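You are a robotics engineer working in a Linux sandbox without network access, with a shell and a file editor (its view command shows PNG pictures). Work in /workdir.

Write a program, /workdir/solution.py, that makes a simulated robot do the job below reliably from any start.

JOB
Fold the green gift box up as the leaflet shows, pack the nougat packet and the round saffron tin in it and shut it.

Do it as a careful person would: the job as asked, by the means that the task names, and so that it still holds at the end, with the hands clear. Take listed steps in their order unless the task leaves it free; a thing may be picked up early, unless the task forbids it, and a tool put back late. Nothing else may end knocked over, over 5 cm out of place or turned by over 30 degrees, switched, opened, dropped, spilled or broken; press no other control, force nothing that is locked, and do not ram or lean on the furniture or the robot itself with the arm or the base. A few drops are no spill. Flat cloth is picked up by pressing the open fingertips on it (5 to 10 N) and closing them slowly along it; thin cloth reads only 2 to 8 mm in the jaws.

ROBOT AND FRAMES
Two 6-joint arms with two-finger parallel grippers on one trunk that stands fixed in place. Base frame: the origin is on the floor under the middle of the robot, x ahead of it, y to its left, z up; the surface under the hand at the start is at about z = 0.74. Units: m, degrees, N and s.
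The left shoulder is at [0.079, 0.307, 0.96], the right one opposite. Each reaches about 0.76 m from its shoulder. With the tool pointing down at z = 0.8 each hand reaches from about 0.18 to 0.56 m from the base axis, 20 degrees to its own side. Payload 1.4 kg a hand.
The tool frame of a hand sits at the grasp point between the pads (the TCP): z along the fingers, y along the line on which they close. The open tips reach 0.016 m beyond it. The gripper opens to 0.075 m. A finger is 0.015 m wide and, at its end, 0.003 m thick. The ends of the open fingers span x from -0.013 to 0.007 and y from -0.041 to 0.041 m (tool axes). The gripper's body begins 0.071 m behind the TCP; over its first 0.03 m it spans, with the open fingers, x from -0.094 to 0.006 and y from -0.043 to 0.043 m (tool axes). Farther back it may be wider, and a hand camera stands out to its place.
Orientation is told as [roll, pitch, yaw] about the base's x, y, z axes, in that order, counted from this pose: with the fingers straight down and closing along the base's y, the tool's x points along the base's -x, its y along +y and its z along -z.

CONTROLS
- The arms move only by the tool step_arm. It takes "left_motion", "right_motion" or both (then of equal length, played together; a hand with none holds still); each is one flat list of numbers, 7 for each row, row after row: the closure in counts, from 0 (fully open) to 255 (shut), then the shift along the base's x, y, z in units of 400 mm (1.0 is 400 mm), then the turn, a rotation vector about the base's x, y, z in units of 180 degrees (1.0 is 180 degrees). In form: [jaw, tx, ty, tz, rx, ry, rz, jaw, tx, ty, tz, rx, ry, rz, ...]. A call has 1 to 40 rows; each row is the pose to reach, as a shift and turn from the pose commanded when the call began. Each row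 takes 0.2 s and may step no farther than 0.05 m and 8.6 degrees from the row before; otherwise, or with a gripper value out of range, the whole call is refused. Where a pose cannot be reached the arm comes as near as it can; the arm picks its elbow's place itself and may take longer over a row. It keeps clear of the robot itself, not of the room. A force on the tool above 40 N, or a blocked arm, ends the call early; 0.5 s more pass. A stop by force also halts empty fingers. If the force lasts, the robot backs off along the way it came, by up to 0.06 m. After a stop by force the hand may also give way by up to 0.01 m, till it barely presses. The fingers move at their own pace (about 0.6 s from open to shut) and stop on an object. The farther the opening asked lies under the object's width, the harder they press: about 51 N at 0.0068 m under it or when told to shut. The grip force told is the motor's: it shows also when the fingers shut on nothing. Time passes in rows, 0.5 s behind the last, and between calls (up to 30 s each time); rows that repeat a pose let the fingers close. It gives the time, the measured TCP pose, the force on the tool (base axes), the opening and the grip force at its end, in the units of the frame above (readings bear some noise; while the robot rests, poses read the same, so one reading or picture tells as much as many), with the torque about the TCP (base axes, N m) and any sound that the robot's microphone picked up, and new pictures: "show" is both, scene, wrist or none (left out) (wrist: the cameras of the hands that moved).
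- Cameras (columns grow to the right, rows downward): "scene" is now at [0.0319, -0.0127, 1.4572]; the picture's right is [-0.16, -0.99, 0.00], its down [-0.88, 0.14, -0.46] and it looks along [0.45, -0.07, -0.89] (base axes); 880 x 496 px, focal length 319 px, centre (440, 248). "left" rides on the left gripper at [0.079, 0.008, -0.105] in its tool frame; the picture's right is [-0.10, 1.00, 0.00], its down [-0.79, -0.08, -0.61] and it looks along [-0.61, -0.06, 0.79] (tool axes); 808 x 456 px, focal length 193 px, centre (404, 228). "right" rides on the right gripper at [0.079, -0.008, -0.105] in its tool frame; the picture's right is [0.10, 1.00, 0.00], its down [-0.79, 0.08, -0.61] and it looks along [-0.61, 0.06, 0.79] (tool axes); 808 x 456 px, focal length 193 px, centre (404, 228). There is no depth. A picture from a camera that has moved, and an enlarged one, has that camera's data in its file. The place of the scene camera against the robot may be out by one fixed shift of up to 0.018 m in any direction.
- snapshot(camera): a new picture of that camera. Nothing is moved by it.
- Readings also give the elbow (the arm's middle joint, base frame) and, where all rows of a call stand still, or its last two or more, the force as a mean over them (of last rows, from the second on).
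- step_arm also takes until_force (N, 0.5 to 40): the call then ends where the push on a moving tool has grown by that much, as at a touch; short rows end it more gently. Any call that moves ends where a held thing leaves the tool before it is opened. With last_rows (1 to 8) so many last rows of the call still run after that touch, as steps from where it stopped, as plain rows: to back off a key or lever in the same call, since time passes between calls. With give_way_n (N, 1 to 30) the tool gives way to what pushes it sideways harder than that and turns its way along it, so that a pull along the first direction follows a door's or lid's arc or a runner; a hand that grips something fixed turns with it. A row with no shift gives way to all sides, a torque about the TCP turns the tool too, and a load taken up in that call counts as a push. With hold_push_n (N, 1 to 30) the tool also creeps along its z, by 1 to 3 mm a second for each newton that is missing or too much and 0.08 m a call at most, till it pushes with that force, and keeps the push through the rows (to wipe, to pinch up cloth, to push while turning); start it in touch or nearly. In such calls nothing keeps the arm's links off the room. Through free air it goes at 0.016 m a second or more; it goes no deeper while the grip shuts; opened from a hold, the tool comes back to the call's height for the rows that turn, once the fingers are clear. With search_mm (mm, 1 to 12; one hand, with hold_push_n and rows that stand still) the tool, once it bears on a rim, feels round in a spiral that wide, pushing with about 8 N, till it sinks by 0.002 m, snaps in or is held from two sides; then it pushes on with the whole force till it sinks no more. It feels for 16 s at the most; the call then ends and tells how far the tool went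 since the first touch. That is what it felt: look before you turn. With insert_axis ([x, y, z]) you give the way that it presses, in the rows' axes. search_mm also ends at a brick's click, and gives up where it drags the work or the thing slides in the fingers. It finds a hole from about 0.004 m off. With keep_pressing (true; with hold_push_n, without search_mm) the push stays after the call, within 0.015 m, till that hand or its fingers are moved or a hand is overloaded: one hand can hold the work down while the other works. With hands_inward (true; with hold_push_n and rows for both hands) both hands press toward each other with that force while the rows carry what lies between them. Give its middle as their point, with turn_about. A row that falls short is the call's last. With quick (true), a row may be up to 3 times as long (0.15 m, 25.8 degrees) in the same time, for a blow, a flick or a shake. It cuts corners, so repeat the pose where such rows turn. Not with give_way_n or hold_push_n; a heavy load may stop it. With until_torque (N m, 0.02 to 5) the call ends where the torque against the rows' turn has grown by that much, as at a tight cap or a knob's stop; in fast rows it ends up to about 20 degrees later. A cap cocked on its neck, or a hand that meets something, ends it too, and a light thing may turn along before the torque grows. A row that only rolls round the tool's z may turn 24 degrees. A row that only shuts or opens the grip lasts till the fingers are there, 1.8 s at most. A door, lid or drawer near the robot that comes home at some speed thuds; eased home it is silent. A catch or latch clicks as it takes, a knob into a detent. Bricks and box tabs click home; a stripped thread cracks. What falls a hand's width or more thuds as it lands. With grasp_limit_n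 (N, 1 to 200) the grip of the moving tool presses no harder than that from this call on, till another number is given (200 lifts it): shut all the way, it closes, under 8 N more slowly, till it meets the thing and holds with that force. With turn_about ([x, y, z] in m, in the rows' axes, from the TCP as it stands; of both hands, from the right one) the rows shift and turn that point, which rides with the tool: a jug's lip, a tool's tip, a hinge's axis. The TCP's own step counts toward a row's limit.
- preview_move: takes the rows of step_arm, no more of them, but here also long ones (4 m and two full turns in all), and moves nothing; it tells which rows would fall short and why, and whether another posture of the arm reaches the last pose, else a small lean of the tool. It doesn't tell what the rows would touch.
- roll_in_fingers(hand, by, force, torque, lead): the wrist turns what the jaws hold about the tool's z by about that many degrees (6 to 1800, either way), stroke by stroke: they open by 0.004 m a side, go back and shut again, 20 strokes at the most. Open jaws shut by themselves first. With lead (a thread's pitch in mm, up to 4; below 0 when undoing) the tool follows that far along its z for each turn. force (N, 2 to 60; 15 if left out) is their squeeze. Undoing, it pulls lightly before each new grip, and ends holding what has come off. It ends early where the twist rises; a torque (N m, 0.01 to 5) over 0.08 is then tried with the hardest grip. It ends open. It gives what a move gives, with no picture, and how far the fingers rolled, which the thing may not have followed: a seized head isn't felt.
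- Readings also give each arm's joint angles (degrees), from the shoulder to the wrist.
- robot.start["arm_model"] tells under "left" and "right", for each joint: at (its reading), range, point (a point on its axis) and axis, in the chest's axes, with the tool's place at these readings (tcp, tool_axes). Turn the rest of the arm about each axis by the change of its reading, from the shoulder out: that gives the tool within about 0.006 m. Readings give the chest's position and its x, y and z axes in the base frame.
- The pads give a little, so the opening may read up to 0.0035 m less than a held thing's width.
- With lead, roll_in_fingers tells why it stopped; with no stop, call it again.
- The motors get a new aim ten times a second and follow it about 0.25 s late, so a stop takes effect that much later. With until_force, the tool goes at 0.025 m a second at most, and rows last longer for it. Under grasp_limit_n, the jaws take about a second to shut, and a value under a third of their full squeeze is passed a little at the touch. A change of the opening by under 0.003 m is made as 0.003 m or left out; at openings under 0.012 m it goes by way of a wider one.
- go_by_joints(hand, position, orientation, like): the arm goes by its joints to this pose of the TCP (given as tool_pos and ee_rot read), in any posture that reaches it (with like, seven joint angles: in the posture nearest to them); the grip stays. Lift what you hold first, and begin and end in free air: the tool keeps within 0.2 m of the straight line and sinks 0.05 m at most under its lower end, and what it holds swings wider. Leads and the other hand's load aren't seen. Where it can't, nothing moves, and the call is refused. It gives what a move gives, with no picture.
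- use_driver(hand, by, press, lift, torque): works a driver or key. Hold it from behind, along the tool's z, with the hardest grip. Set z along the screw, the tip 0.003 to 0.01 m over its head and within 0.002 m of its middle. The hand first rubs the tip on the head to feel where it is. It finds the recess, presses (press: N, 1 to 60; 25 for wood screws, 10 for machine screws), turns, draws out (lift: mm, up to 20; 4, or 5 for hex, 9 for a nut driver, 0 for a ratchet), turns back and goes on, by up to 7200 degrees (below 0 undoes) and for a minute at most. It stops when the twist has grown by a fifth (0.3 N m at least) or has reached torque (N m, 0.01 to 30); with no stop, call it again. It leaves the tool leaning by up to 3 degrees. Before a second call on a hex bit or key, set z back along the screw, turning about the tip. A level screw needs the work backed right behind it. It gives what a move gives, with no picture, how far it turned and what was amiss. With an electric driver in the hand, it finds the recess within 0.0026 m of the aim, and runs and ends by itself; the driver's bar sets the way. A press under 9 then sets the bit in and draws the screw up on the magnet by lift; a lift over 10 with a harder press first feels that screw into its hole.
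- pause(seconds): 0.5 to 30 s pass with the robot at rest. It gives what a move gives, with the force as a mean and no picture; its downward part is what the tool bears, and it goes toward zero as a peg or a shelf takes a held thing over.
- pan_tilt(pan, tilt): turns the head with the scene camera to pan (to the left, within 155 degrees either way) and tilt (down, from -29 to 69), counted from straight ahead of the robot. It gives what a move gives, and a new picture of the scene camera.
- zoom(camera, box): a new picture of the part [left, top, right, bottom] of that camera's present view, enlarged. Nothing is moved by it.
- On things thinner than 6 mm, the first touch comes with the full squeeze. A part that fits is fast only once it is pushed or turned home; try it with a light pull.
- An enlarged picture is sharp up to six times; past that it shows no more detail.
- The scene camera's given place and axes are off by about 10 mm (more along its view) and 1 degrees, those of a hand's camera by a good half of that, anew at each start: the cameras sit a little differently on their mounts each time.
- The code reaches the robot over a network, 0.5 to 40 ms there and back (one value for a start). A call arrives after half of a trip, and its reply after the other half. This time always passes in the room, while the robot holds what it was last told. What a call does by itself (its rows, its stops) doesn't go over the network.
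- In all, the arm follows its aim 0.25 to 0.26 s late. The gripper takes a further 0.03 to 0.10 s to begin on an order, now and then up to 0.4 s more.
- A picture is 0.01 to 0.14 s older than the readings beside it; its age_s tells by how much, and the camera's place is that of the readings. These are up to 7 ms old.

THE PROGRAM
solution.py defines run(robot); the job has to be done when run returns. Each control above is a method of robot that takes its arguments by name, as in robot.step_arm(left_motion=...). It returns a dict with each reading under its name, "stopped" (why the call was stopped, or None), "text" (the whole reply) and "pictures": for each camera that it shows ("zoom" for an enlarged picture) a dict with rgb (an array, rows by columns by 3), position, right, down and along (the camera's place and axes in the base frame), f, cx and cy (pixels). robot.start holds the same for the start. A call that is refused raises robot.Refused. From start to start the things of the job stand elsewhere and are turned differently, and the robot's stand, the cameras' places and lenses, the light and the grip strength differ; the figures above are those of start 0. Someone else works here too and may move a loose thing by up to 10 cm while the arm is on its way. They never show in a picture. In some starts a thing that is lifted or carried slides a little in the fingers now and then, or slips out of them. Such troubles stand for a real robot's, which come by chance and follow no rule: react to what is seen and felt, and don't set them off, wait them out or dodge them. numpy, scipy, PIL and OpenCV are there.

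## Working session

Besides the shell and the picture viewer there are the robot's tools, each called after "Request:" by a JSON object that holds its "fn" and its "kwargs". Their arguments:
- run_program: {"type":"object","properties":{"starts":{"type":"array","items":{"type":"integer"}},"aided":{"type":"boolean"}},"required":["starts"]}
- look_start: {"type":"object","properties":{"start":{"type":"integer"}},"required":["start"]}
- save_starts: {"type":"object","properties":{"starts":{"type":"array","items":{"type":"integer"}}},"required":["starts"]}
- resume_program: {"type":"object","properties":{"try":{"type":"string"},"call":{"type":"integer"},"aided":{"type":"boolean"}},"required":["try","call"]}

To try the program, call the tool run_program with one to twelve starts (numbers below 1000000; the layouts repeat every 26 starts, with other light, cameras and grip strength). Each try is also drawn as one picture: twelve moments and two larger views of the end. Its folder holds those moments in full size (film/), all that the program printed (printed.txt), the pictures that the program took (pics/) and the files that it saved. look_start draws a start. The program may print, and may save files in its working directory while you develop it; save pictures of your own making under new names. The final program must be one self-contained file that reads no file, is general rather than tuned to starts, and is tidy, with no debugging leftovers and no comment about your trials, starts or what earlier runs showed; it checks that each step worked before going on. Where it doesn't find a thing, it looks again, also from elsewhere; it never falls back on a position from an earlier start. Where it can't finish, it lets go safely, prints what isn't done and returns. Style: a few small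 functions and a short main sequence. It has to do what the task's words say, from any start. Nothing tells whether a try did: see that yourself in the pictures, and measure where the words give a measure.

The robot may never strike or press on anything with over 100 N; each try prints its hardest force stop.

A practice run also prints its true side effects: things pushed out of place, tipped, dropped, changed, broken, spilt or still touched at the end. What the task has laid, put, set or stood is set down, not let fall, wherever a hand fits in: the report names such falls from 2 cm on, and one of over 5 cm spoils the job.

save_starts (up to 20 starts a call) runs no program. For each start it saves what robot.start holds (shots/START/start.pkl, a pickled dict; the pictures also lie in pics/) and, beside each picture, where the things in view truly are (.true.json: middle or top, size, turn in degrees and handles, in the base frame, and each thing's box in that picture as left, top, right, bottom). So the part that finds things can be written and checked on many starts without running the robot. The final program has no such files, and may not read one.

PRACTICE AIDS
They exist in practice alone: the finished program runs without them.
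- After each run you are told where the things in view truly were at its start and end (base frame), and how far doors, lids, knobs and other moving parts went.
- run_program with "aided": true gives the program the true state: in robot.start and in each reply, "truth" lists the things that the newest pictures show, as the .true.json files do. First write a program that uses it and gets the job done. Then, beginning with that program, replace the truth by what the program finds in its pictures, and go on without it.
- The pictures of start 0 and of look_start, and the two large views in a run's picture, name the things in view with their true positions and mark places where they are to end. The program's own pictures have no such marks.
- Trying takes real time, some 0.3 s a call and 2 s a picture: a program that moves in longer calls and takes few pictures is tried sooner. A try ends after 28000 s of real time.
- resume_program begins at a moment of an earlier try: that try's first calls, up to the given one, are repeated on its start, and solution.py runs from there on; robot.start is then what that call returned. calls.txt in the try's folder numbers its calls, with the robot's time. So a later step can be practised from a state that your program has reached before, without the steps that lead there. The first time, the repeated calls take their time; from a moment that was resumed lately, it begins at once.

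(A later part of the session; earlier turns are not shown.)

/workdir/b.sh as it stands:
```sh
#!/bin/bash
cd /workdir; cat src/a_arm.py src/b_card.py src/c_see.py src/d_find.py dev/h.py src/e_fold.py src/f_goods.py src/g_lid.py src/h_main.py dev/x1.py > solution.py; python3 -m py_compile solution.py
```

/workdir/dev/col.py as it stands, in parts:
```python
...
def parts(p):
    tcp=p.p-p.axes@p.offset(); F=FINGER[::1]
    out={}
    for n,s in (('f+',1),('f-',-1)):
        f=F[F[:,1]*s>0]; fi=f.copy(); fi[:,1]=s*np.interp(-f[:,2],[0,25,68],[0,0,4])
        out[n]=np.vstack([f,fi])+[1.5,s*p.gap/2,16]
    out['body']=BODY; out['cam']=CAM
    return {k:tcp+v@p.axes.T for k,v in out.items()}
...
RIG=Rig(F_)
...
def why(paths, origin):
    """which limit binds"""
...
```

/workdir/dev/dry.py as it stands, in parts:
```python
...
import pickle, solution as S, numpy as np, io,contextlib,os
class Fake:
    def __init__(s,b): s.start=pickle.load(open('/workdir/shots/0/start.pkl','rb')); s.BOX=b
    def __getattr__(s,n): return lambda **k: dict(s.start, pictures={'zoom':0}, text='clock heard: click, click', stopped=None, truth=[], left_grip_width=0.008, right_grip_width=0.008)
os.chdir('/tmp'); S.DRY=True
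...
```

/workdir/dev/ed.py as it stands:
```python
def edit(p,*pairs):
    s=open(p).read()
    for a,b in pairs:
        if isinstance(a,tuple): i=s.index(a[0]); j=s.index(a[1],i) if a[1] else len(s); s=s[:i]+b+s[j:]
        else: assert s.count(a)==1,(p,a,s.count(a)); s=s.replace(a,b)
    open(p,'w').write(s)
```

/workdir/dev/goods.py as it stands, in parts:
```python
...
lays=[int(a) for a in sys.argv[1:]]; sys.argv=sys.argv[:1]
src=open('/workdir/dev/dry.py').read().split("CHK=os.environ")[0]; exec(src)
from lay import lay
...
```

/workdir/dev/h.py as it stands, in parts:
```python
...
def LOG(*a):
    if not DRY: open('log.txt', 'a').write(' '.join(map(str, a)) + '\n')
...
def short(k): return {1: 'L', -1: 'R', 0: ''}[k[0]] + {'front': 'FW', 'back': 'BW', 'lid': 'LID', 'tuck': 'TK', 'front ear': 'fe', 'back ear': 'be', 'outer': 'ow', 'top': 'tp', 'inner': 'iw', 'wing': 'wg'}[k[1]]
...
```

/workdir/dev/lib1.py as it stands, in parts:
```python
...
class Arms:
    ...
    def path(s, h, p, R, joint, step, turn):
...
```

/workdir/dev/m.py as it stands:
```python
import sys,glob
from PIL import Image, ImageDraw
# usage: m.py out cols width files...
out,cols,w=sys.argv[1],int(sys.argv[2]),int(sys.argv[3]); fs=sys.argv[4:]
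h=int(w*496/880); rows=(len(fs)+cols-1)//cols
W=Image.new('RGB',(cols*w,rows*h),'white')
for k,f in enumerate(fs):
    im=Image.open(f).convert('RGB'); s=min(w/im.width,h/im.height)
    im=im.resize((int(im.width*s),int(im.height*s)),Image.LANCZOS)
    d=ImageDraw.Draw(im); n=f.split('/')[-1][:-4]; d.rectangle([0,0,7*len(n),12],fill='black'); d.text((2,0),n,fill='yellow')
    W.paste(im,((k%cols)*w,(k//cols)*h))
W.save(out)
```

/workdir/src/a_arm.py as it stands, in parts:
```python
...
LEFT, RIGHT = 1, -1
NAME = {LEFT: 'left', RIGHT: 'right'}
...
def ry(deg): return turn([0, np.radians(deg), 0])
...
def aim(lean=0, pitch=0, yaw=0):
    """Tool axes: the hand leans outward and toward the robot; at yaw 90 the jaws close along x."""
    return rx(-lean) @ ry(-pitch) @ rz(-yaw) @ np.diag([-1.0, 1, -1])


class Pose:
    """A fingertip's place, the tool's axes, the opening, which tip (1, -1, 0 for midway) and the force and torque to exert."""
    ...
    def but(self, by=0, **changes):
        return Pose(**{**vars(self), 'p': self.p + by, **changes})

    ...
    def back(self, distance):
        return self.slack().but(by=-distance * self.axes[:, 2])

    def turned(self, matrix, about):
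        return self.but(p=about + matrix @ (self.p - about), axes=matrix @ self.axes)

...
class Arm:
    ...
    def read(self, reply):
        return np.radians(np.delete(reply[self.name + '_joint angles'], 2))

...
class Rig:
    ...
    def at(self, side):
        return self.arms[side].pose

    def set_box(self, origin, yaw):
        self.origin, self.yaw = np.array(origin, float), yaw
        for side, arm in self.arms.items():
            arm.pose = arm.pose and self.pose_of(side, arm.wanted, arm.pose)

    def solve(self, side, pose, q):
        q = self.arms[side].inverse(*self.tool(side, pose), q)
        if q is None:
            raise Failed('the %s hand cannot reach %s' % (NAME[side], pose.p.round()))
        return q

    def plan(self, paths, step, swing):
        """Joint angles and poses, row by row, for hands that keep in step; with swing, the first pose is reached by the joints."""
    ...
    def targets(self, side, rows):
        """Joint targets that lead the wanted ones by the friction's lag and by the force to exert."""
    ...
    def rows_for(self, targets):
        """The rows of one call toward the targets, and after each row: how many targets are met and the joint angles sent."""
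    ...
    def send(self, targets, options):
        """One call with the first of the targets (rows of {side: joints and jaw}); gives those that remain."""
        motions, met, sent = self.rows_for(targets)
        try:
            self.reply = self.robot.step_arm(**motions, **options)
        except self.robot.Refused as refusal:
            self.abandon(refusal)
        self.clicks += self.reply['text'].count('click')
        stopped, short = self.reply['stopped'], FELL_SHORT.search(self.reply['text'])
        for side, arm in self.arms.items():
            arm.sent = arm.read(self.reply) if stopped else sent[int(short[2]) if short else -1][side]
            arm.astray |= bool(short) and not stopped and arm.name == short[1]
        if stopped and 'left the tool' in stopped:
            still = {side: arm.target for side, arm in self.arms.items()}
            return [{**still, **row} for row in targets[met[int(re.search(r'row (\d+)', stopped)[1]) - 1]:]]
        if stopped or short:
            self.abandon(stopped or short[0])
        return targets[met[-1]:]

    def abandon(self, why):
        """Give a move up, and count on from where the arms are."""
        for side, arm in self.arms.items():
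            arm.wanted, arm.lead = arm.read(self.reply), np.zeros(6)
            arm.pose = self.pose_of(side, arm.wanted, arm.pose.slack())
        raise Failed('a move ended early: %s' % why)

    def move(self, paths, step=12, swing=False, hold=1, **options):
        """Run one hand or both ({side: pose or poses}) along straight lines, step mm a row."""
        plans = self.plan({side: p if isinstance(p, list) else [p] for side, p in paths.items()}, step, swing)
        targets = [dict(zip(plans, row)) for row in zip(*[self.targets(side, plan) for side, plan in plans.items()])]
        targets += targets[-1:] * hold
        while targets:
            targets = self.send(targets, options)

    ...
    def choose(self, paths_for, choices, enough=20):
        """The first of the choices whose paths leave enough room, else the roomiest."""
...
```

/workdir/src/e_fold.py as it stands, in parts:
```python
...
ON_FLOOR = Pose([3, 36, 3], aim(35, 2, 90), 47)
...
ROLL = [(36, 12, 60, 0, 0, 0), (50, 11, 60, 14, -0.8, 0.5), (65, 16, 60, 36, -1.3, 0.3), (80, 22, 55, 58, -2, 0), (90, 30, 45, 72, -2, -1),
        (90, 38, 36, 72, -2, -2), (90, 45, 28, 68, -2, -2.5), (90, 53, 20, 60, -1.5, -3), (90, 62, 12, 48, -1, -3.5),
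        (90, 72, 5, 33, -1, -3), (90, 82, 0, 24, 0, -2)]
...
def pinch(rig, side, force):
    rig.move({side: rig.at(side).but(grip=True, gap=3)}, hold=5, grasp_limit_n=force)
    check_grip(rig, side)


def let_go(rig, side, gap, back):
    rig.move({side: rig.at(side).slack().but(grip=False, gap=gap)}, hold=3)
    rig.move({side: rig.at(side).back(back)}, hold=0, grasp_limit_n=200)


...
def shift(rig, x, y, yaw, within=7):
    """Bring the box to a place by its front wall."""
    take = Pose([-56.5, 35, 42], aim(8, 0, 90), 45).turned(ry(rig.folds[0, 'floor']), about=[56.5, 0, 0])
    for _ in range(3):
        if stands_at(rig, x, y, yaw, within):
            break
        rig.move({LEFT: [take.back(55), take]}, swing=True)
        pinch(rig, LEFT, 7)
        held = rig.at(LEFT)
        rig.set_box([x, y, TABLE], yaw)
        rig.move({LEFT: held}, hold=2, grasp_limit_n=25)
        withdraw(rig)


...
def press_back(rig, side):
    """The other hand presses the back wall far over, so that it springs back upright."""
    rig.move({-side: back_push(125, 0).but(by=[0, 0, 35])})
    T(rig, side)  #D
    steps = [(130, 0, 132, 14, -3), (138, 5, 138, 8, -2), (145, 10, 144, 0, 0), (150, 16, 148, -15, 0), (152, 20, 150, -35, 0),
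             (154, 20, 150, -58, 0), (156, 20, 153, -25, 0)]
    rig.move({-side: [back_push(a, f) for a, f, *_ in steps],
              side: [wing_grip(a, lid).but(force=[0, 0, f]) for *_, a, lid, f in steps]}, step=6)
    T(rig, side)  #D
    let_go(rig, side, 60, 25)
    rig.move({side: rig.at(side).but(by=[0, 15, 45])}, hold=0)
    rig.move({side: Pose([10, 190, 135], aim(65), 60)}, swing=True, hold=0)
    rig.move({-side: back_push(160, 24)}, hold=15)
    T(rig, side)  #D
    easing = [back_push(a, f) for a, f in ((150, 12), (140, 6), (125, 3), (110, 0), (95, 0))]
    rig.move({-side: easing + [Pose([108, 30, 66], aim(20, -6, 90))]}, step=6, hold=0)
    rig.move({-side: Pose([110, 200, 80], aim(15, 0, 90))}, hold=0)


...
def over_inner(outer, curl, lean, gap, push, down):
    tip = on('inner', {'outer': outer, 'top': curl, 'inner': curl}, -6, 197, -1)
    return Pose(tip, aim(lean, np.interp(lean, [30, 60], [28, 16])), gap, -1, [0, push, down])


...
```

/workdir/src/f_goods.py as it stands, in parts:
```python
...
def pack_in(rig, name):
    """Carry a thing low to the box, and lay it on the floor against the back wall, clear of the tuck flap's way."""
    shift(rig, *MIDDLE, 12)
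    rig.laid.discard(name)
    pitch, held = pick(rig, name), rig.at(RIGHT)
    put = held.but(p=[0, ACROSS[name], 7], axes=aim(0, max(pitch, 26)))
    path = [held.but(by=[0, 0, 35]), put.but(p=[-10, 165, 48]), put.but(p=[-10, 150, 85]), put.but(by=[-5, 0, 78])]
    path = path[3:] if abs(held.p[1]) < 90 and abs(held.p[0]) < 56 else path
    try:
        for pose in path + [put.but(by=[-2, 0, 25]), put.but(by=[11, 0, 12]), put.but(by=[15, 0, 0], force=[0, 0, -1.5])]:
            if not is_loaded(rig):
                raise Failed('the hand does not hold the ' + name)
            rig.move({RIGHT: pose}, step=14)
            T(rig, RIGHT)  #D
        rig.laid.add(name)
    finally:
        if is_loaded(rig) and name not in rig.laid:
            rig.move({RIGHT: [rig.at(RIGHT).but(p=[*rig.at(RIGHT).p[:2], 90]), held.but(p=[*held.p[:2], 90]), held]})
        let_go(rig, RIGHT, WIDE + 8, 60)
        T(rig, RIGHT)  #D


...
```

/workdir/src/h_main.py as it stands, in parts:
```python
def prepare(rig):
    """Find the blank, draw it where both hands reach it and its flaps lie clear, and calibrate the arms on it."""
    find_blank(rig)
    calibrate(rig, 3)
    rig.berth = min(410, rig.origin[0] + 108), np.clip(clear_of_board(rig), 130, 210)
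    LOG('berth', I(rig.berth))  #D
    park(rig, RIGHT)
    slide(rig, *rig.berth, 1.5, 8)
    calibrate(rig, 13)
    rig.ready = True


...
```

```bash
cd /workdir && python3 - <<'E'
import sys; sys.path.insert(0,'dev')
from ed import edit
edit('src/e_fold.py',
("""    let_go(rig, side, 60, 25)
    rig.move({side: rig.at(side).but(by=[0, 15, 45])}, hold=0)
""","""    let_go(rig, side, 60, 5)
    rig.move({side: rig.at(side).but(by=[-18, 34, 38])}, hold=0)
"""))
edit('src/h_main.py',("130, 210)","130, 192)"))
edit('dev/dry.py',("class Fake:\n","class Fake:\n    Refused=KeyError\n"))
E
./b.sh; LIM=7 python3 dev/goods.py $(seq 0 25) 2>&1 | sed 's/<[a-z_]*:[0-9]*//g' | cut -c1-420; for b in 410,192 403,130; do python3 dev/dry.py $b 2>&1 | cut -c1-200 | head -40 ; done
```

```text
0 [410. 130.] 
1 [410. 130.] 
2 [410. 130.] 
3 [410. 180.] 
4 [403. 130.] 
5 [410. 192.] 
6 [410. 130.] 
7 [410. 130.] 
8 [410. 180.] 
9 [403. 130.] 
10 [410. 178.] 
11 [410. 130.] 
12 [410. 170.] 
13 [410. 130.] 
14 [410. 130.] 
15 [410. 130.] 
16 [410. 130.] 
17 [410. 130.] 
18 [410. 130.] 
19 [410. 130.] 
20 [410. 130.] 
21 [410. 177.] 
22 [410. 162.] 
23 [410. 192.] raise_lid:945 cam/nou 7; press_back:970 cam/board 0; press_back:970 cam/nou 6; let_go:769 cam/board 5; let_go:770 cam/board 6; get_under:862 f+/nou 4; get_under:862 f+/board 5; get_under:865 f+/nou 6
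24 [410. 153.] 
25 [403. 130.] 
[410.0, 192.0, 740.0]
   bend_wall:888<until:1469 rtrunk=5@4/5
   pinch:764<bend_wall:889 rtrunk=5@0/1
   bend_wall:891<until:1469 l inner/cam=2@12/13
   press:741<hold_down:747 l front/body=-1@20/30
   press_back:970<crease_back:988 r table/cam=-4@26/38
   square:1080<make_side:1168 r lid/body=-1@7/8 r wing/body=-1@7/8
   click_side:1154<make_side:1177 rtrunk=4@7/8
   let_go:770<withdraw:779 rtrunk=3@5/6
   flatten_wing:1356<fold_wings:1379 r wing/body=2@0/1
   flatten_wing:1356<fold_wings:1383 l wing/body=0@0/1
   withdraw:781<until:1473 rJ6=4@3/4
ok
[403.0, 130.0, 740.0]
   get_under:862<bend_wall:887 rtrunk=4@15/16
   bend_wall:888<until:1469 rtrunk=-2@4/5
   pinch:764<bend_wall:889 rtrunk=-2@0/1
   bend_wall:891<until:1469 l inner/cam=2@12/13
   press:741<hold_down:747 l front/body=-1@23/33
   press_back:970<crease_back:988 r table/cam=-4@26/38
   withdraw:781<until:1473 lJ4=2@3/4
   park:503<withdraw:782 lJ4=3@0/14
   square:1080<make_side:1168 r lid/body=-1@7/8 r wing/body=-1@7/8
   flatten_wing:1356<fold_wings:1379 r wing/body=2@0/1
   flatten_wing:1356<fold_wings:1383 l wing/body=0@0/1
   withdraw:781<until:1473 rJ6=4@3/4
ok
```

```bash
cd /workdir && cat > /tmp/w.py <<'E'
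import sys; sys.path.insert(0,'/workdir/dev')
from col import *
RIG.yaw=1.5
for o in ((370,192),(366,210),(375,210),(385,210),(355,210)):
    print(o,[why({RIGHT:Pose([-6,85.5,14],aim(l,26),10,-1)},o) for l in (-4,-10,-17,-19)])
E
python3 /tmp/w.py; grep -c . /dev/null; for f in runs/13[2-8]_*/log.txt; do awk '/== earsr/{p=1} /== right/{print FILENAME, $3-n; p=0} /== earsr/{n=$3}' $f; done | awk '{printf "%s ",$2}'; grep -h "click" runs/134_*/log.txt | head -12 | cut -c1-150
```

```text
(370, 192) ['r J4:46 j3=69 tr29', 'r J4:35 j3=57 tr29', 'r J4:19 j3=36 tr28', 'r J4:11 j3=24 tr28']
(366, 210) ['r J4:42 j3=62 tr25', 'r J4:29 j3=47 tr25', 'r out', 'r out']
(375, 210) ['r J4:41 j3=59 tr34', 'r J4:28 j3=44 tr34', 'r out', 'r out']
(385, 210) ['r J4:40 j3=56 tr44', 'r J4:27 j3=40 tr44', 'r out', 'r out']
(355, 210) ['r J4:43 j3=64 tr14', 'r J4:31 j3=51 tr14', 'r out', 'r out']
0
56 59 56 60 60 57 60 46 47 46 46 48 48 48 46 49 45 47   !276 ['heard: click, click']
  !318 ['heard: click, click']
  !272 ['heard: click, click']
  !313 ['heard: click, click']
  !264 ['heard: click, click']
  !303 ['heard: click, click']
  !271 ['heard: click, click']
  !312 ['heard: click, click']
  !273 ['heard: click, click']
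  !314 ['heard: click, click']
  !288 ['heard: click, click']
  !332 ['heard: click, click']
```

```bash
cd /workdir && sed -n '/== left/,$p' runs/138_start107/log.txt | cut -c1-220; cat runs/137_start107/printed.txt; cat > /tmp/w.py <<'E'
import sys; sys.path.insert(0,'/workdir/dev')
from col import *
for o,yaw in (((480,274),-25),((480,274),0),((480,274),25),((480,92),-25),((480,92),25),((330,150),25),((330,150),-25),((389,0),20),((389,0),-20),((480,0),0)):
    RIG.yaw=yaw
    print(o,yaw,[why({LEFT:Pose([-56.5,35,42],aim(l,0,90),45).back(b)},o) for l in (8,25) for b in (0,55)])
E
python3 /tmp/w.py
```

```text
== left 328 1584s
S330 nou 1.22 (323,-185,762) -6
S332 nou 0.85 (317,-182,765) -4
T334 pick   | 
T335 pack_in   | 
T336 pack_in   | r(-1,6,-9) w52 F3
T337 pack_in   | r(1,8,-9) w52 F2
T338 pack_in   | r(1,8,-10) w52 F5
T339 pack_in   | r(8,-2,32) w51 F17
T340 pack_in   | r(14,-19,43) w51 F14
T341 pack_in   | r(17,-29,53) w51 F19
T343 pack_in   | r(3,8,-10) w60 F5
L348 withdraw n202 moved(76,184)-23  | 
S350 nou 0.80 (228,-502,762) -18
S352 nou 0.84 (226,-484,762) 0
S354 nou 0.83 (332,126,762) 72
S356 nou 0.72 (419,-127,762) -34
FAILED nougat: the nougat packet is not to be seen ['f:1505', 'until:1472', 'is_packed:1319']
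Interrupted: a move ended early: stopped in row 8 (left hand): the arm was blocked (hand on the other arm); the commanded pose is now the measured one
Interrupted: the left hand cannot reach [-56.  43.  96.]
Interrupted: the left hand cannot reach [-56.  43.  96.]
Interrupted: the left hand cannot reach [-56.  43.  96.]
Interrupted: the left hand cannot reach [-56.  43.  96.]
Interrupted: the left hand cannot reach [-56.  43.  96.]
Stopped: a step failed 6 times. Not done: pack the nougat packet, pack the saffron tin, shut the lid.
(480, 274) -25 ['l J6:1 j3=102 tr206', 'l out', 'l out', 'l out']
(480, 274) 0 ['l J6:30 j3=107 tr210', 'l J6:28 j3=102 tr216', 'l J6:20 j3=106 tr211', 'l J6:16 j3=99 tr215']
(480, 274) 25 ['l J4:51 j3=109 tr173', 'l J4:40 j3=105 tr182', 'l J6:53 j3=118 tr159', 'l J6:49 j3=115 tr152']
(480, 92) -25 ['l J6:27 j3=92 tr206', 'l J6:26 j3=86 tr217', 'l J6:19 j3=89 tr220', 'l J6:15 j3=82 tr239']
(480, 92) 25 ['l J4:46 j3=91 tr173', 'l J4:37 j3=88 tr182', 'l J3:64 j3=111 tr159', 'l J4:60 j3=111 tr152']
(330, 150) 25 ['l J3:39 j3=136 tr26', 'l J3:44 j3=131 tr58', 'l J3:24 j3=151 tr9', 'l J3:27 j3=148 tr14']
(330, 150) -25 ['l J6:30 j3=137 tr57', 'l J6:28 j3=131 tr78', 'l J6:16 j3=134 tr72', 'l J6:10 j3=127 tr100']
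(389, 0) 20 ['l J4:50 j3=97 tr92', 'l J4:40 j3=94 tr110', 'l J3:57 j3=118 tr80', 'l J3:56 j3=119 tr78']
(389, 0) -20 ['l J4:47 j3=101 tr115', 'l J4:37 j3=97 tr129', 'l J6:45 j3=109 tr127', 'l J6:41 j3=105 tr148']
(480, 0) 0 ['l J4:38 j3=76 tr208', 'l J4:29 j3=72 tr216', 'l J4:55 j3=92 tr210', 'l J4:46 j3=91 tr215']
```

```bash
cd /workdir && python3 - <<'E'
import sys; sys.path.insert(0,'dev')
from ed import edit
edit('src/f_goods.py',
("""put.but(p=[-10, 165, 48]), put.but(p=[-10, 150, 85]), put.but(by=[-5, 0, 78])]""","""put.but(p=[-10, 175, 50]), put.but(p=[-10, 160, 100]), put.but(by=[-5, 0, 93])]"""),
("""[rig.at(RIGHT).but(p=[*rig.at(RIGHT).p[:2], 90]), held.but(p=[*held.p[:2], 90]), held]""","""[rig.at(RIGHT).but(p=[*rig.at(RIGHT).p[:2], 100]), held.but(p=[*held.p[:2], 100]), held]"""))
edit('src/e_fold.py',
("""    \"\"\"Bring the box to a place by its front wall.\"\"\"
    take = Pose([-56.5, 35, 42], aim(8, 0, 90), 45).turned(ry(rig.folds[0, 'floor']), about=[56.5, 0, 0])
""","""    \"\"\"Bring the box to a place by its front wall; where the wrist cannot turn square to that, the closing jaws turn the box.\"\"\"
    takes = [Pose([-56.5, 35, 42], aim(8, 0, a), 45).turned(ry(rig.folds[0, 'floor']), about=[56.5, 0, 0]) for a in (90, 70, 50)]
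"""),
("""        rig.move({LEFT: [take.back(55), take]}, swing=True)
        pinch(rig, LEFT, 7)
        held = rig.at(LEFT)
""","""        take = rig.choose(lambda pose: {LEFT: [pose.back(55), pose]}, takes, -20)
        rig.move({LEFT: [take.back(55), take]}, swing=True)
        pinch(rig, LEFT, 7)
        held = rig.at(LEFT).but(axes=takes[0].axes)
"""))
E
./b.sh; cat runs/137_start116/printed.txt | cut -c1-250; for s in 116 105 118; do python3 - <<E
l=[x.split() for x in open('runs/137_start$s/calls.txt') if x[0].isdigit()]
t=[float(x[1]) for x in l]; k=[x[3][0] for x in l]
import re
s=''.join(k); 
for m in list(re.finditer('zs{6,11}zs{14,}',s))[-3:]:
  i=m.start(); print($s,' '.join(('[%d]'%(j+1) if k[j]=='z' else '%.1f'%(t[j]-t[j-1])) for j in range(i,m.end()+1)))
E
done
```

```text
Interrupted: a move ended early: stopped in row 9 (left hand): the force on the tool passed its limit at 40 N (the readings are from after the stop); the commanded pose is now the measured one
Interrupted: a move ended early: left hand out of reach, approached as far as the arm can: row 20 (row 20: the arm would meet the other arm; short by 0.023 m and 1.0 degrees)
Interrupted: a move ended early: left hand out of reach, approached as far as the arm can: row 21 (row 21: the arm would meet the other arm; short by 0.01 m and 1.0 degrees)
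Interrupted: a move ended early: left hand out of reach, approached as far as the arm can: row 21 (row 21: the arm would meet the other arm; short by 0.008 m and 1.0 degrees)
Interrupted: a move ended early: left hand out of reach, approached as far as the arm can: row 21 (row 21: the arm would meet the other arm; short by 0.008 m and 1.0 degrees)
Interrupted: a move ended early: left hand out of reach, approached as far as the arm can: row 22 (row 22: the arm would meet the other arm; short by 0.01 m and 1.0 degrees)
Stopped: a step failed 6 times. Not done: roll and lock the right wall, roll and lock the left wall, pack the nougat packet, pack the saffron tin, shut the lid.
116 [121] 3.6 3.0 1.7 1.9 1.1 2.1 3.5 1.1 [130] 2.1 2.6 2.6 3.9 2.5 1.9 1.5 4.7 1.3 1.7 1.4 2.9 1.7 1.3 3.1 [146]
116 [148] 6.2 2.5 5.8 8.5 0.9 3.3 [155] 4.2 8.4 2.1 1.1 5.8 3.9 5.9 3.6 1.3 1.7 1.3 1.3 1.7 1.3 3.7 [171]
116 [247] 3.2 2.7 1.9 2.5 0.9 2.1 4.0 1.1 [256] 2.0 2.9 3.7 3.7 5.0 1.9 1.5 2.3 1.3 1.7 1.4 1.3 1.7 1.3 3.3 [272]
105 [240] 3.2 2.7 1.9 2.6 0.9 2.1 3.9 1.1 [249] 1.9 3.2 3.7 3.7 5.0 1.9 1.5 2.3 2.1 1.0 3.5 1.3 2.9 1.6 1.5 1.7 1.5 1.7 1.4 3.1 [270]
105 [280] 5.3 2.7 1.9 2.6 0.9 2.3 3.8 1.1 [289] 2.1 2.9 3.8 3.8 4.9 2.0 1.5 2.6 1.4 2.1 0.9 3.5 1.4 3.3 1.5 1.5 1.5 1.8 1.3 4.1 [310]
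105 [370] 2.8 2.1 1.5 1.5 2.0 0.9 2.3 3.1 1.8 5.5 2.7 [382] 5.0 2.5 1.5 1.5 1.1 2.0 3.1 1.8 3.8 0.9 3.3 2.9 4.3 1.4 1.7 1.3 1.3 1.7 1.3 5.6 [403]
118 [240] 3.2 2.7 1.9 2.5 0.9 2.2 3.9 1.1 [249] 2.0 3.1 3.8 3.7 4.9 2.0 2.0 2.4 1.1 2.1 0.9 3.5 1.3 3.0 2.0 1.5 1.7 1.5 1.7 1.3 3.2 [271]
118 [281] 5.3 2.7 1.9 2.5 1.0 2.1 3.7 1.1 [290] 2.1 2.9 3.8 3.7 4.9 2.0 1.5 2.4 1.3 2.1 0.9 3.6 1.3 3.3 1.3 1.6 1.7 1.3 4.2 [310]
118 [370] 2.9 2.2 1.5 1.6 1.9 1.0 2.3 3.1 1.7 5.7 2.6 [382] 4.9 2.4 1.5 2.0 1.1 2.0 3.1 1.7 4.3 0.7 3.3 2.9 4.3 1.4 1.7 1.3 1.3 1.7 1.3 5.0 [403]
```

```bash
cd /workdir && cat > /tmp/w.py <<'E'
import sys; sys.path.insert(0,'/workdir/dev')
from col import *
from scipy.spatial import cKDTree
def hh(a,b):
    A=parts(a); B={k:v*[1,-1,1] for k,v in parts(b).items()}
    r=sorted((cKDTree(v).query(w)[0].min(),k,l) for k,v in A.items() for l,w in B.items())
    return ' '.join('%s/%s:%.0f'%(k,l,d) for d,k,l in r[:2])
RIG.yaw=1.5
H=ON_FLOOR.but(by=[-5,3,0])
for p in [over_inner(*s) for s in ROLL[-3:]]+[Pose([-6, 74, 17], aim(0, 26), 24, -1), Pose([-6, 80, 14], aim(-3, 26), 21, -1),Pose([-6, 85.5, 14], aim(-4, 26), 17, -1)]:
    print(p.p.round(),hh(H,p),[why({LEFT:H,RIGHT:p},o).split()[-1] for o in ((382,130),(374,170),(370,192))], why({RIGHT:H,LEFT:p},(389,92)).split()[-1])
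E
python3 /tmp/w.py; cat > solution.py <<'E'
def run(robot):
    s = robot.start
    print(s['stopped'], [l for l in s['text'].split('\n') if not any(k in l for k in ('elbow', 'chest', 'head', 'allow', 'grasp'))])
    robot.zoom(camera='scene', box=[270, 130, 470, 330]); robot.snapshot(camera='left'); robot.snapshot(camera='right')
E
grep -h "roll_side" runs/138_start116/log.txt | head -5
```

```text
[-6. 54. 45.] f-/f-:42 f-/body:52 ['LR46(3,4)', 'LR46(3,4)', 'LR46(3,4)'] LR46(5,2)
[-6. 62. 33.] f-/body:41 f-/f-:46 ['LR36(3,4)', 'LR36(3,4)', 'LR36(3,4)'] LR36(5,2)
[-6. 73. 26.] f-/body:39 f+/body:47 ['LR35(3,4)', 'LR35(3,4)', 'LR35(3,4)'] LR35(5,2)
[-6. 74. 17.] f-/body:40 f+/body:43 ['LR37(3,4)', 'LR36(3,4)', 'LR36(3,4)'] LR37(5,2)
[-6. 80. 14.] f-/body:40 f+/body:41 ['LR35(2,2)', 'LR35(2,2)', 'LR35(2,2)'] LR35(3,3)
[-6. 86. 14.] f-/body:41 f+/body:43 ['LR37(2,2)', 'LR37(2,2)', 'LR37(2,2)'] LR37(3,3)
T290 roll_side   | l(-8,1,1) w47 F14 r(-1,-5,4) w72 F1
T291 roll_side   | l(-8,1,1) w47 F14 r(-1,-5,0) w48 F6
T292 roll_side   | l(-8,1,1) w47 F14 r(0,-2,2) w23 F6
T294 roll_side   | l(-8,2,1) w47 F14 r(1,-4,12) w19 F10
T295 roll_side   | l(-8,2,1) w47 F14 r(1,1,13) w9 F8
```

Request:
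{"fn": "resume_program", "kwargs": {"try": "137_start116", "call": 264}}

```text
start 116: the program ran to its end; ended at 713 s after 3 calls; force stops 1, the hardest at 40 N; side effects: gift box is still touched; gift box right inner is still touched; picture: runs/143_start116/film.png
truly, at the start (base frame, m): green gift box middle [0.345, 0.2, 0.741], turned -90.0 degrees; nougat packet middle [0.434, -0.145, 0.756], turned 9.0 degrees; green gift box inside top [0.349, 0.2, 0.743], turned -90.0 degrees; round saffron tin middle [0.448, -0.237, 0.756], turned 9.0 degrees; green gift box right inner wall middle [0.345, 0.012, 0.741], turned to 0.0 degrees (shut 90.0, open 0.0); green gift box right wall top middle [0.345, 0.044, 0.741], turned to 0.0 degrees (shut 90.0, open 0.0); green gift box right outer wall middle [0.345, 0.077, 0.741], turned to -0.0 degrees (shut 90.0, open 0.0); sweets board middle [0.441, -0.193, 0.744], turned 9.0 degrees; green gift box right front ear middle [0.26, 0.085, 0.741], turned to -0.0 degrees (shut 90.0, open 0.0); green gift box front wall middle [0.259, 0.2, 0.741], turned to 0.0 degrees (shut 90.0, open 0.0); green gift box right back ear middle [0.43, 0.085, 0.741], turned to 0.0 degrees (shut 90.0, open 0.0); green gift box back wall middle [0.431, 0.2, 0.741], turned to -0.0 degrees (shut 90.0, open 0.0); green gift box left front ear middle [0.26, 0.315, 0.741], turned to -0.0 degrees (shut 90.0, open 0.0); green gift box left outer wall middle [0.345, 0.323, 0.741], turned to -0.0 degrees (shut 90.0, open 0.0); green gift box right lid wing middle [0.516, 0.096, 0.741], turned to 0.0 degrees (shut 90.0, open 0.0); green gift box left wall top middle [0.345, 0.356, 0.741], turned to 0.0 degrees (shut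 90.0, open 0.0)
truly, at the end (base frame, m): green gift box middle [0.395, 0.137, 0.741], turned -89.0 degrees; nougat packet middle [0.396, -0.177, 0.756], turned 0.0 degrees; green gift box inside top [0.399, 0.137, 0.743], turned -89.0 degrees; round saffron tin middle [0.447, -0.237, 0.756], turned 9.0 degrees; green gift box right inner wall middle [0.397, 0.051, 0.774], turned to 106.2 degrees (shut 90.0, open 0.0); green gift box right outer wall middle [0.397, 0.043, 0.771], turned to 89.6 degrees (shut 90.0, open 0.0); green gift box right wall top middle [0.397, 0.046, 0.802], turned to 69.7 degrees (shut 90.0, open 0.0); green gift box right front ear middle [0.363, 0.046, 0.772], turned to 89.5 degrees (shut 90.0, open 0.0); green gift box left back ear middle [0.427, 0.229, 0.772], turned to 84.9 degrees (shut 90.0, open 0.0); green gift box left front ear middle [0.359, 0.229, 0.772], turned to 81.5 degrees (shut 90.0, open 0.0); green gift box front wall middle [0.336, 0.135, 0.771], turned to 85.0 degrees (shut 90.0, open 0.0); green gift box back wall middle [0.454, 0.138, 0.771], turned to 85.0 degrees (shut 90.0, open 0.0); green gift box left outer wall middle [0.393, 0.259, 0.742], turned to 0.8 degrees (shut 90.0, open 0.0); green gift box left wall top middle [0.392, 0.292, 0.742], turned to 1.0 degrees (shut 90.0, open 0.0); green gift box right lid wing middle [0.484, 0.035, 0.85], turned to -4.2 degrees (shut 90.0, open 0.0); green gift box lid middle [0.48, 0.138, 0.85], turned to -20.3 degrees (shut 90.0, open 0.0)
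truly, parts that move: green gift box right inner wall turns from 90 (shut) to 0 (open) degrees: 0 at the start, 0 to 106.2 on the way, 106.2 at the end; green gift box right wall top turns from 90 (shut) to 0 (open) degrees: 0 at the start, -0.1 to 93.6 on the way, 69.7 at the end; green gift box right outer wall turns from 90 (shut) to 0 (open) degrees: -0 at the start, -1.1 to 90.4 on the way, 89.6 at the end; green gift box right front ear turns from 90 (shut) to 0 (open) degrees: -0 at the start, -71.9 to 154.1 on the way, 89.5 at the end; green gift box front wall turns from 90 (shut) to 0 (open) degrees: 0 at the start, 0 to 159.1 on the way, 85 at the end; green gift box right back ear turns from 90 (shut) to 0 (open) degrees: 0 at the start, -77.3 to 156.7 on the way, 89.5 at the end; green gift box back wall turns from 90 (shut) to 0 (open) degrees: -0 at the start, -0 to 162.1 on the way, 85 at the end; green gift box left front ear turns from 90 (shut) to 0 (open) degrees: -0 at the start, -71.9 to 155.2 on the way, 81.5 at the end
stopped in row 9 (left hand): the force on the tool passed its limit at 40 N (the readings are from after the stop); the commanded pose is now the measured one ['clock: 712.5', 'left_tool_pos: [0.3935, 0.1721, 0.7653]', 'left_ee_rot: [6.5, -36.9, -93.7]', 'left_ft_force: [0.0, 1.0, 5.0]', 'left_mean force: [2.27, 0.07, 14.27]', 'left_torque: [0.01, 0.11, -0.05]', 'left_grip_width: 0.0466', 'left_joint angles: [11.1, 29.0, 0.0, 125.4, 12.2, 54.7, -76.1]', 'right_tool_pos: [0.3863, 0.0502, 0.7815]', 'right_ee_rot: [-0.1, -26.1, -0.6]', 'right_ft_force: [-0.2, -0.2, 0.2]', 'right_mean force: [-2.97, 0.59, 5.97]', 'right_torque: [-0.02, -0.02, -0.02]', 'right_grip_width: 0.0167', 'right_joint angles: [50.2, 46.9, 0.0, 85.1, 30.9, 110.0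, 47.8]', 'stops so far: 1, the hardest at 40 N', 'stopped in row 9 (left hand): the force on the tool passed its limit at 40 N (the readings are from after the stop); the commanded pose is now the measured one']
```

```bash
cd /workdir && ./b.sh; ls runs/143_start116/pics/*.png | tail -4; python3 dev/m.py /tmp/m.png 3 640 $(ls runs/143_start116/pics/*.png | tail -3)
```

```text
runs/143_start116/pics/313_zoom.png
runs/143_start116/pics/314_left.png
runs/143_start116/pics/315_right.png
```

View /tmp/m.png

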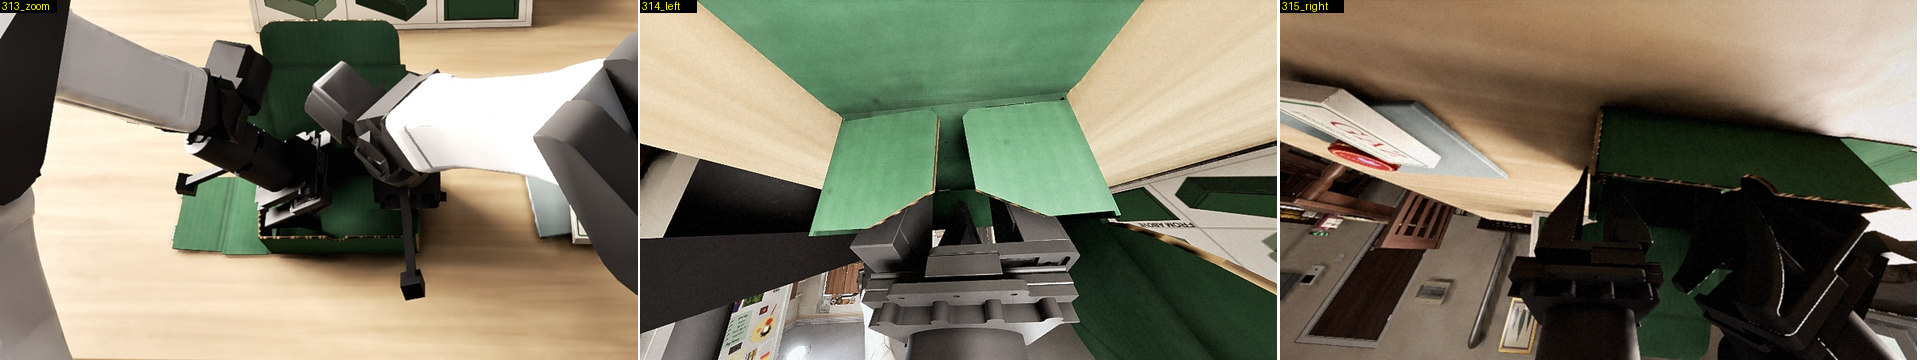

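```bash
cd /workdir && python3 - <<'E'
import sys; sys.path.insert(0,'dev')
from ed import edit
edit('src/a_arm.py',
("""        motions, met, sent = self.rows_for(targets)
        try:""","""        (motions, met, sent), before = self.rows_for(targets), self.reply
        try:"""),
("""        for side, arm in self.arms.items():
            arm.sent = arm.read(self.reply) if stopped else sent[int(short[2]) if short else -1][side]
            arm.astray |= bool(short) and not stopped and arm.name == short[1]
        if stopped and 'left the tool' in stopped:
            still = {side: arm.target for side, arm in self.arms.items()}
            return [{**still, **row} for row in targets[met[int(re.search(r'row (\\d+)', stopped)[1]) - 1]:]]
        if stopped or short:
            self.abandon(stopped or short[0])
        return targets[met[-1]:]
""","""        jolted = any(self.was_jolted(side, before) for side in NAME if side not in targets[0])
        for side, arm in self.arms.items():
            arm.sent = arm.read(self.reply) if stopped or jolted else sent[int(short[2]) if short else -1][side]
            arm.astray |= not stopped and (jolted or bool(short) and arm.name == short[1])
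        if jolted or 'left the tool' in (stopped or ''):
            row = re.search(r'row (\\d+)', self.reply['text'])
            return self.ease_into(targets[met[int(row[1]) - 1 if row else -2]:])
        if stopped or short:
            self.abandon(stopped or short[0])
        return targets[met[-1]:]

    def was_jolted(self, side, before):
        \"\"\"Whether a hand at rest has stopped the last call, or has given way from its press; both arms then go slack.\"\"\"
        if self.reply['stopped']:
            return NAME[side] + ' hand' in self.reply['stopped']
        pressed, presses = (reply[NAME[side] + '_ft_force'][2] for reply in (before, self.reply))
        if self.at(side).force[2] < -14 and pressed > 10 and presses < 6: LOG('  JOLT', side, pressed, presses)  #D
        return self.at(side).force[2] < -14 and pressed > 10 and presses < 6

    def ease_into(self, targets):
        \"\"\"The targets for both arms, after rows that slowly build the forces up again.\"\"\"
        rows = [{side: row.get(side, arm.target) for side, arm in self.arms.items()} for row in targets]
        slack = {side: np.r_[arm.sent, rows[0][side][6]] for side, arm in self.arms.items()}
        return [{side: slack[side] + t * (rows[0][side] - slack[side]) for side in NAME} for t in np.arange(1, 6) / 6] + rows
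"""))
E
./b.sh; cat runs/13[2-8]_*/log.txt | grep -h "left the tool" | cut -c1-200 | sed 's/!.* \[//' | sort | uniq -c | sort -rn | head -5; cat runs/13[2-8]_*/log.txt | grep -E "^T[0-9]+ (pry|get_under|bend_wall|crease_front|raise_lid|fold_ear|square|raise_side|roll_side)" | python3 -c "
import sys,re,collections
c=collections.defaultdict(list)
for l in sys.stdin:
    f=[int(x) for x in re.findall(r'F(\d+)',l.split('|')[1])]
    if f: c[l.split()[1]].append(max(f))
for k,v in c.items(): print(k,len(v),sorted(v)[:6])"; grep -n "left the tool" -r runs/13[2-8]_*/log.txt | wc -l; CHK=0 python3 dev/dry.py 410,150 2>&1 | tail -3
```

```text
      3   'stopped in row 7 (left hand): the held thing left the tool; the commanded pose is now the measured one']
      2   'stopped in row 9 (right hand): the held thing left the tool; the commanded pose is now the measured one']
      2   'stopped in row 8 (right hand): the held thing left the tool; the commanded pose is now the measured one']
      2   'stopped in row 4 (right hand): the held thing left the tool; the commanded pose is now the measured one']
      1   'stopped in row 8 (left hand): the held thing left the tool; the commanded pose is now the measured one']
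pry 150 [13, 14, 14, 14, 14, 14]
get_under 150 [12, 13, 13, 13, 13, 13]
bend_wall 76 [16, 16, 16, 16, 16, 16]
crease_front 175 [13, 14, 14, 14, 14, 14]
fold_ear 82 [12, 12, 13, 13, 13, 13]
square 36 [13, 13, 14, 14, 14, 14]
raise_side 36 [13, 13, 13, 13, 14, 14]
roll_side 188 [13, 13, 13, 13, 13, 13]
raise_lid 3 [18, 23, 24]
12
   park:518<withdraw:797 lJ4=2@0/15
   withdraw:796<until:1489 rJ6=4@3/4
ok
```

```bash
cd /workdir; tail -3 solution.py; for b in 410,180 410,130; do SW=8 python3 dev/dry.py $b 2>&1 | cut -c1-170 | tail -12; done
```

```text
def run(robot):
    if DRY: return stages(robot, ALL)
    stages(robot, ALL[0:99])
[410.0, 180.0, 740.0]
   cal:44<prepare:1473 lJ4=4@17/18
   cal:44<prepare:1473 rJ4=5@18/19
   bend_wall:904<until:1485 rtrunk=5@4/5
   pinch:779<bend_wall:905 rtrunk=5@0/1
   withdraw:796<until:1489 rJ6=4@3/4
ok
[410.0, 130.0, 740.0]
   bend_wall:904<until:1485 rtrunk=5@4/5
   pinch:779<bend_wall:905 rtrunk=5@0/1
   withdraw:796<until:1489 lJ4=2@3/4
   park:518<withdraw:797 lJ4=3@0/14
   withdraw:796<until:1489 rJ6=4@3/4
ok
```

Request:
{"fn": "run_program", "kwargs": {"starts": [133,134,135,136,138,139,140,142,151,152,153,154]}}

```text
start 133: the program ran to its end; ended at 1052 s after 410 calls; force stops 0; side effects: none; picture: runs/144_start133/film.png
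truly, at the start (base frame, m): green gift box middle [0.345, 0.2, 0.741], turned -90.0 degrees; nougat packet middle [0.398, -0.141, 0.756], turned 9.0 degrees; green gift box inside top [0.349, 0.2, 0.743], turned -90.0 degrees; round saffron tin middle [0.413, -0.233, 0.756], turned 9.0 degrees; green gift box front wall middle [0.259, 0.2, 0.741], turned to 0.0 degrees (shut 90.0, open 0.0); green gift box right front ear middle [0.26, 0.085, 0.741], turned to -0.0 degrees (shut 90.0, open 0.0); green gift box right outer wall middle [0.345, 0.077, 0.741], turned to -0.0 degrees (shut 90.0, open 0.0); green gift box left front ear middle [0.26, 0.315, 0.741], turned to -0.0 degrees (shut 90.0, open 0.0); green gift box left outer wall middle [0.345, 0.323, 0.741], turned to -0.0 degrees (shut 90.0, open 0.0); green gift box back wall middle [0.431, 0.2, 0.741], turned to -0.0 degrees (shut 90.0, open 0.0); green gift box right wall top middle [0.345, 0.044, 0.741], turned to 0.0 degrees (shut 90.0, open 0.0); green gift box left wall top middle [0.345, 0.356, 0.741], turned to 0.0 degrees (shut 90.0, open 0.0); green gift box right back ear middle [0.43, 0.085, 0.741], turned to 0.0 degrees (shut 90.0, open 0.0); green gift box right inner wall middle [0.345, 0.012, 0.741], turned to 0.0 degrees (shut 90.0, open 0.0); green gift box left back ear middle [0.43, 0.315, 0.741], turned to 0.0 degrees (shut 90.0, open 0.0); green gift box left inner wall middle [0.345, 0.388, 0.741], turned to 0.0 degrees (shut 90.0, open 0.0)
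truly, at the end (base frame, m): green gift box middle [0.413, 0.118, 0.741], turned -92.0 degrees; nougat packet middle [0.417, 0.152, 0.751], turned -3.0 degrees; green gift box inside top [0.417, 0.118, 0.743], turned -92.0 degrees; round saffron tin middle [0.414, 0.087, 0.751], turned 8.0 degrees; sweets board middle [0.406, -0.189, 0.744], turned 9.0 degrees; green gift box left wall top middle [0.415, 0.209, 0.801], turned to 80.4 degrees (shut 90.0, open 0.0); green gift box right wall top middle [0.41, 0.028, 0.801], turned to 79.7 degrees (shut 90.0, open 0.0); green gift box left front ear middle [0.383, 0.209, 0.77], turned to 89.5 degrees (shut 90.0, open 0.0); green gift box left outer wall middle [0.415, 0.212, 0.771], turned to 89.6 degrees (shut 90.0, open 0.0); green gift box left inner wall middle [0.415, 0.205, 0.773], turned to 98.8 degrees (shut 90.0, open 0.0); green gift box right front ear middle [0.378, 0.029, 0.77], turned to 89.5 degrees (shut 90.0, open 0.0); green gift box right outer wall middle [0.41, 0.025, 0.771], turned to 89.6 degrees (shut 90.0, open 0.0); green gift box left lid wing middle [0.416, 0.198, 0.777], turned to 95.8 degrees (shut 90.0, open 0.0); green gift box right inner wall middle [0.41, 0.032, 0.773], turned to 99.5 degrees (shut 90.0, open 0.0); green gift box left back ear middle [0.446, 0.208, 0.769], turned to 89.5 degrees (shut 90.0, open 0.0); green gift box right lid wing middle [0.411, 0.041, 0.777], turned to 103.3 degrees (shut 90.0, open 0.0)
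truly, parts that move: green gift box front wall turns from 90 (shut) to 0 (open) degrees: 0 at the start, 0 to 161.5 on the way, 89.3 at the end; green gift box right front ear turns from 90 (shut) to 0 (open) degrees: -0 at the start, -78.9 to 152.4 on the way, 89.5 at the end; green gift box right outer wall turns from 90 (shut) to 0 (open) degrees: -0 at the start, -1.9 to 90.4 on the way, 89.6 at the end; green gift box left front ear turns from 90 (shut) to 0 (open) degrees: -0 at the start, -78.9 to 157.5 on the way, 89.5 at the end; green gift box left outer wall turns from 90 (shut) to 0 (open) degrees: -0 at the start, -2 to 90.4 on the way, 89.6 at the end; green gift box back wall turns from 90 (shut) to 0 (open) degrees: -0 at the start, -0 to 162.3 on the way, 91.3 at the end; green gift box right wall top turns from 90 (shut) to 0 (open) degrees: 0 at the start, -0.1 to 96 on the way, 79.7 at the end; green gift box left wall top turns from 90 (shut) to 0 (open) degrees: 0 at the start, -0.1 to 99.5 on the way, 80.4 at the end
done

start 134: the program ran to its end; ended at 1026 s after 402 calls; force stops 0; side effects: none; picture: runs/144_start134/film.png
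truly, at the start (base frame, m): green gift box middle [0.295, 0.1, 0.741], turned -90.0 degrees; nougat packet middle [0.39, -0.328, 0.756], turned -135.0 degrees; green gift box inside top [0.299, 0.1, 0.743], turned -90.0 degrees; round saffron tin middle [0.325, -0.262, 0.756], turned -135.0 degrees; green gift box left inner wall middle [0.295, 0.288, 0.741], turned to 0.0 degrees (shut 90.0, open 0.0); green gift box left wall top middle [0.295, 0.256, 0.741], turned to 0.0 degrees (shut 90.0, open 0.0); green gift box left outer wall middle [0.295, 0.223, 0.741], turned to -0.0 degrees (shut 90.0, open 0.0); green gift box left front ear middle [0.21, 0.215, 0.741], turned to -0.0 degrees (shut 90.0, open 0.0); green gift box left back ear middle [0.38, 0.215, 0.741], turned to 0.0 degrees (shut 90.0, open 0.0); sweets board middle [0.356, -0.294, 0.744], turned -135.0 degrees; green gift box left lid wing middle [0.466, 0.203, 0.741], turned to 0.0 degrees (shut 90.0, open 0.0); green gift box front wall middle [0.209, 0.1, 0.741], turned to 0.0 degrees (shut 90.0, open 0.0); green gift box back wall middle [0.381, 0.1, 0.741], turned to -0.0 degrees (shut 90.0, open 0.0); green gift box lid middle [0.466, 0.1, 0.741], turned to -0.0 degrees (shut 90.0, open 0.0)
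truly, at the end (base frame, m): green gift box middle [0.406, 0.105, 0.741], turned -94.0 degrees; nougat packet middle [0.409, 0.141, 0.751], turned 175.0 degrees; green gift box inside top [0.41, 0.105, 0.743], turned -94.0 degrees; round saffron tin middle [0.405, 0.076, 0.751], turned -177.0 degrees; sweets board middle [0.356, -0.294, 0.744], turned -135.0 degrees; green gift box right wall top middle [0.401, 0.015, 0.801], turned to 80.3 degrees (shut 90.0, open 0.0); green gift box left wall top middle [0.412, 0.195, 0.801], turned to 80.4 degrees (shut 90.0, open 0.0); green gift box right outer wall middle [0.4, 0.011, 0.771], turned to 89.6 degrees (shut 90.0, open 0.0); green gift box right front ear middle [0.369, 0.017, 0.77], turned to 89.5 degrees (shut 90.0, open 0.0); green gift box left front ear middle [0.38, 0.197, 0.77], turned to 89.5 degrees (shut 90.0, open 0.0); green gift box right inner wall middle [0.401, 0.019, 0.773], turned to 98.9 degrees (shut 90.0, open 0.0); green gift box left outer wall middle [0.412, 0.198, 0.771], turned to 89.6 degrees (shut 90.0, open 0.0); green gift box right lid wing middle [0.402, 0.028, 0.777], turned to 103.3 degrees (shut 90.0, open 0.0); green gift box left inner wall middle [0.412, 0.191, 0.773], turned to 98.8 degrees (shut 90.0, open 0.0); green gift box right back ear middle [0.432, 0.013, 0.769], turned to 89.5 degrees (shut 90.0, open 0.0); green gift box left lid wing middle [0.412, 0.184, 0.777], turned to 95.8 degrees (shut 90.0, open 0.0)
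truly, parts that move: green gift box left inner wall turns from 90 (shut) to 0 (open) degrees: 0 at the start, 0 to 109.5 on the way, 98.8 at the end; green gift box left wall top turns from 90 (shut) to 0 (open) degrees: 0 at the start, -0.2 to 99.4 on the way, 80.4 at the end; green gift box left outer wall turns from 90 (shut) to 0 (open) degrees: -0 at the start, -1.8 to 90.4 on the way, 89.6 at the end; green gift box left front ear turns from 90 (shut) to 0 (open) degrees: -0 at the start, -78.9 to 157.6 on the way, 89.5 at the end; green gift box left back ear turns from 90 (shut) to 0 (open) degrees: 0 at the start, -77.8 to 158.7 on the way, 89.5 at the end; green gift box left lid wing turns from 90 (shut) to 0 (open) degrees: 0 at the start, 0 to 172 on the way, 95.8 at the end; green gift box front wall turns from 90 (shut) to 0 (open) degrees: 0 at the start, 0 to 161.6 on the way, 89.3 at the end; green gift box back wall turns from 90 (shut) to 0 (open) degrees: -0 at the start, -0 to 162.2 on the way, 90.9 at the end
done

start 135: the program ran to its end; ended at 1048 s after 412 calls; force stops 0; side effects: none; picture: runs/144_start135/film.png
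truly, at the start (base frame, m): green gift box middle [0.395, 0.25, 0.741], turned -90.0 degrees; nougat packet middle [0.516, -0.189, 0.756], turned -166.0 degrees; green gift box inside top [0.399, 0.25, 0.743], turned -90.0 degrees; round saffron tin middle [0.492, -0.099, 0.756], turned -166.0 degrees; green gift box front wall middle [0.309, 0.25, 0.741], turned to 0.0 degrees (shut 90.0, open 0.0); green gift box right front ear middle [0.31, 0.135, 0.741], turned to -0.0 degrees (shut 90.0, open 0.0); green gift box left front ear middle [0.31, 0.365, 0.741], turned to -0.0 degrees (shut 90.0, open 0.0); green gift box right outer wall middle [0.395, 0.127, 0.741], turned to -0.0 degrees (shut 90.0, open 0.0); green gift box left outer wall middle [0.395, 0.373, 0.741], turned to -0.0 degrees (shut 90.0, open 0.0); green gift box back wall middle [0.481, 0.25, 0.741], turned to -0.0 degrees (shut 90.0, open 0.0); green gift box right wall top middle [0.395, 0.094, 0.741], turned to 0.0 degrees (shut 90.0, open 0.0); green gift box left wall top middle [0.395, 0.406, 0.741], turned to 0.0 degrees (shut 90.0, open 0.0); green gift box right back ear middle [0.48, 0.135, 0.741], turned to 0.0 degrees (shut 90.0, open 0.0); green gift box right inner wall middle [0.395, 0.062, 0.741], turned to 0.0 degrees (shut 90.0, open 0.0); green gift box left back ear middle [0.48, 0.365, 0.741], turned to 0.0 degrees (shut 90.0, open 0.0); green gift box left inner wall middle [0.395, 0.438, 0.741], turned to 0.0 degrees (shut 90.0, open 0.0)
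truly, at the end (base frame, m): green gift box middle [0.398, 0.122, 0.741], turned -93.0 degrees; green gift box inside top [0.402, 0.121, 0.743], turned -93.0 degrees; green gift box left wall top middle [0.402, 0.212, 0.801], turned to 81.3 degrees (shut 90.0, open 0.0); green gift box right wall top middle [0.394, 0.032, 0.801], turned to 79.9 degrees (shut 90.0, open 0.0); sweets board middle [0.504, -0.142, 0.744], turned -166.0 degrees; green gift box left front ear middle [0.37, 0.213, 0.77], turned to 89.5 degrees (shut 90.0, open 0.0); green gift box left outer wall middle [0.402, 0.215, 0.771], turned to 89.6 degrees (shut 90.0, open 0.0); green gift box right outer wall middle [0.393, 0.028, 0.771], turned to 89.6 degrees (shut 90.0, open 0.0); green gift box left inner wall middle [0.402, 0.208, 0.773], turned to 98.0 degrees (shut 90.0, open 0.0); green gift box right front ear middle [0.362, 0.033, 0.77], turned to 89.5 degrees (shut 90.0, open 0.0); green gift box left lid wing middle [0.402, 0.201, 0.777], turned to 96.4 degrees (shut 90.0, open 0.0); green gift box right inner wall middle [0.394, 0.035, 0.773], turned to 99.3 degrees (shut 90.0, open 0.0); green gift box right lid wing middle [0.395, 0.045, 0.777], turned to 103.3 degrees (shut 90.0, open 0.0); green gift box left back ear middle [0.433, 0.21, 0.769], turned to 89.5 degrees (shut 90.0, open 0.0); green gift box right back ear middle [0.425, 0.03, 0.769], turned to 89.5 degrees (shut 90.0, open 0.0); green gift box lid middle [0.398, 0.122, 0.798], turned to 91.5 degrees (shut 90.0, open 0.0)
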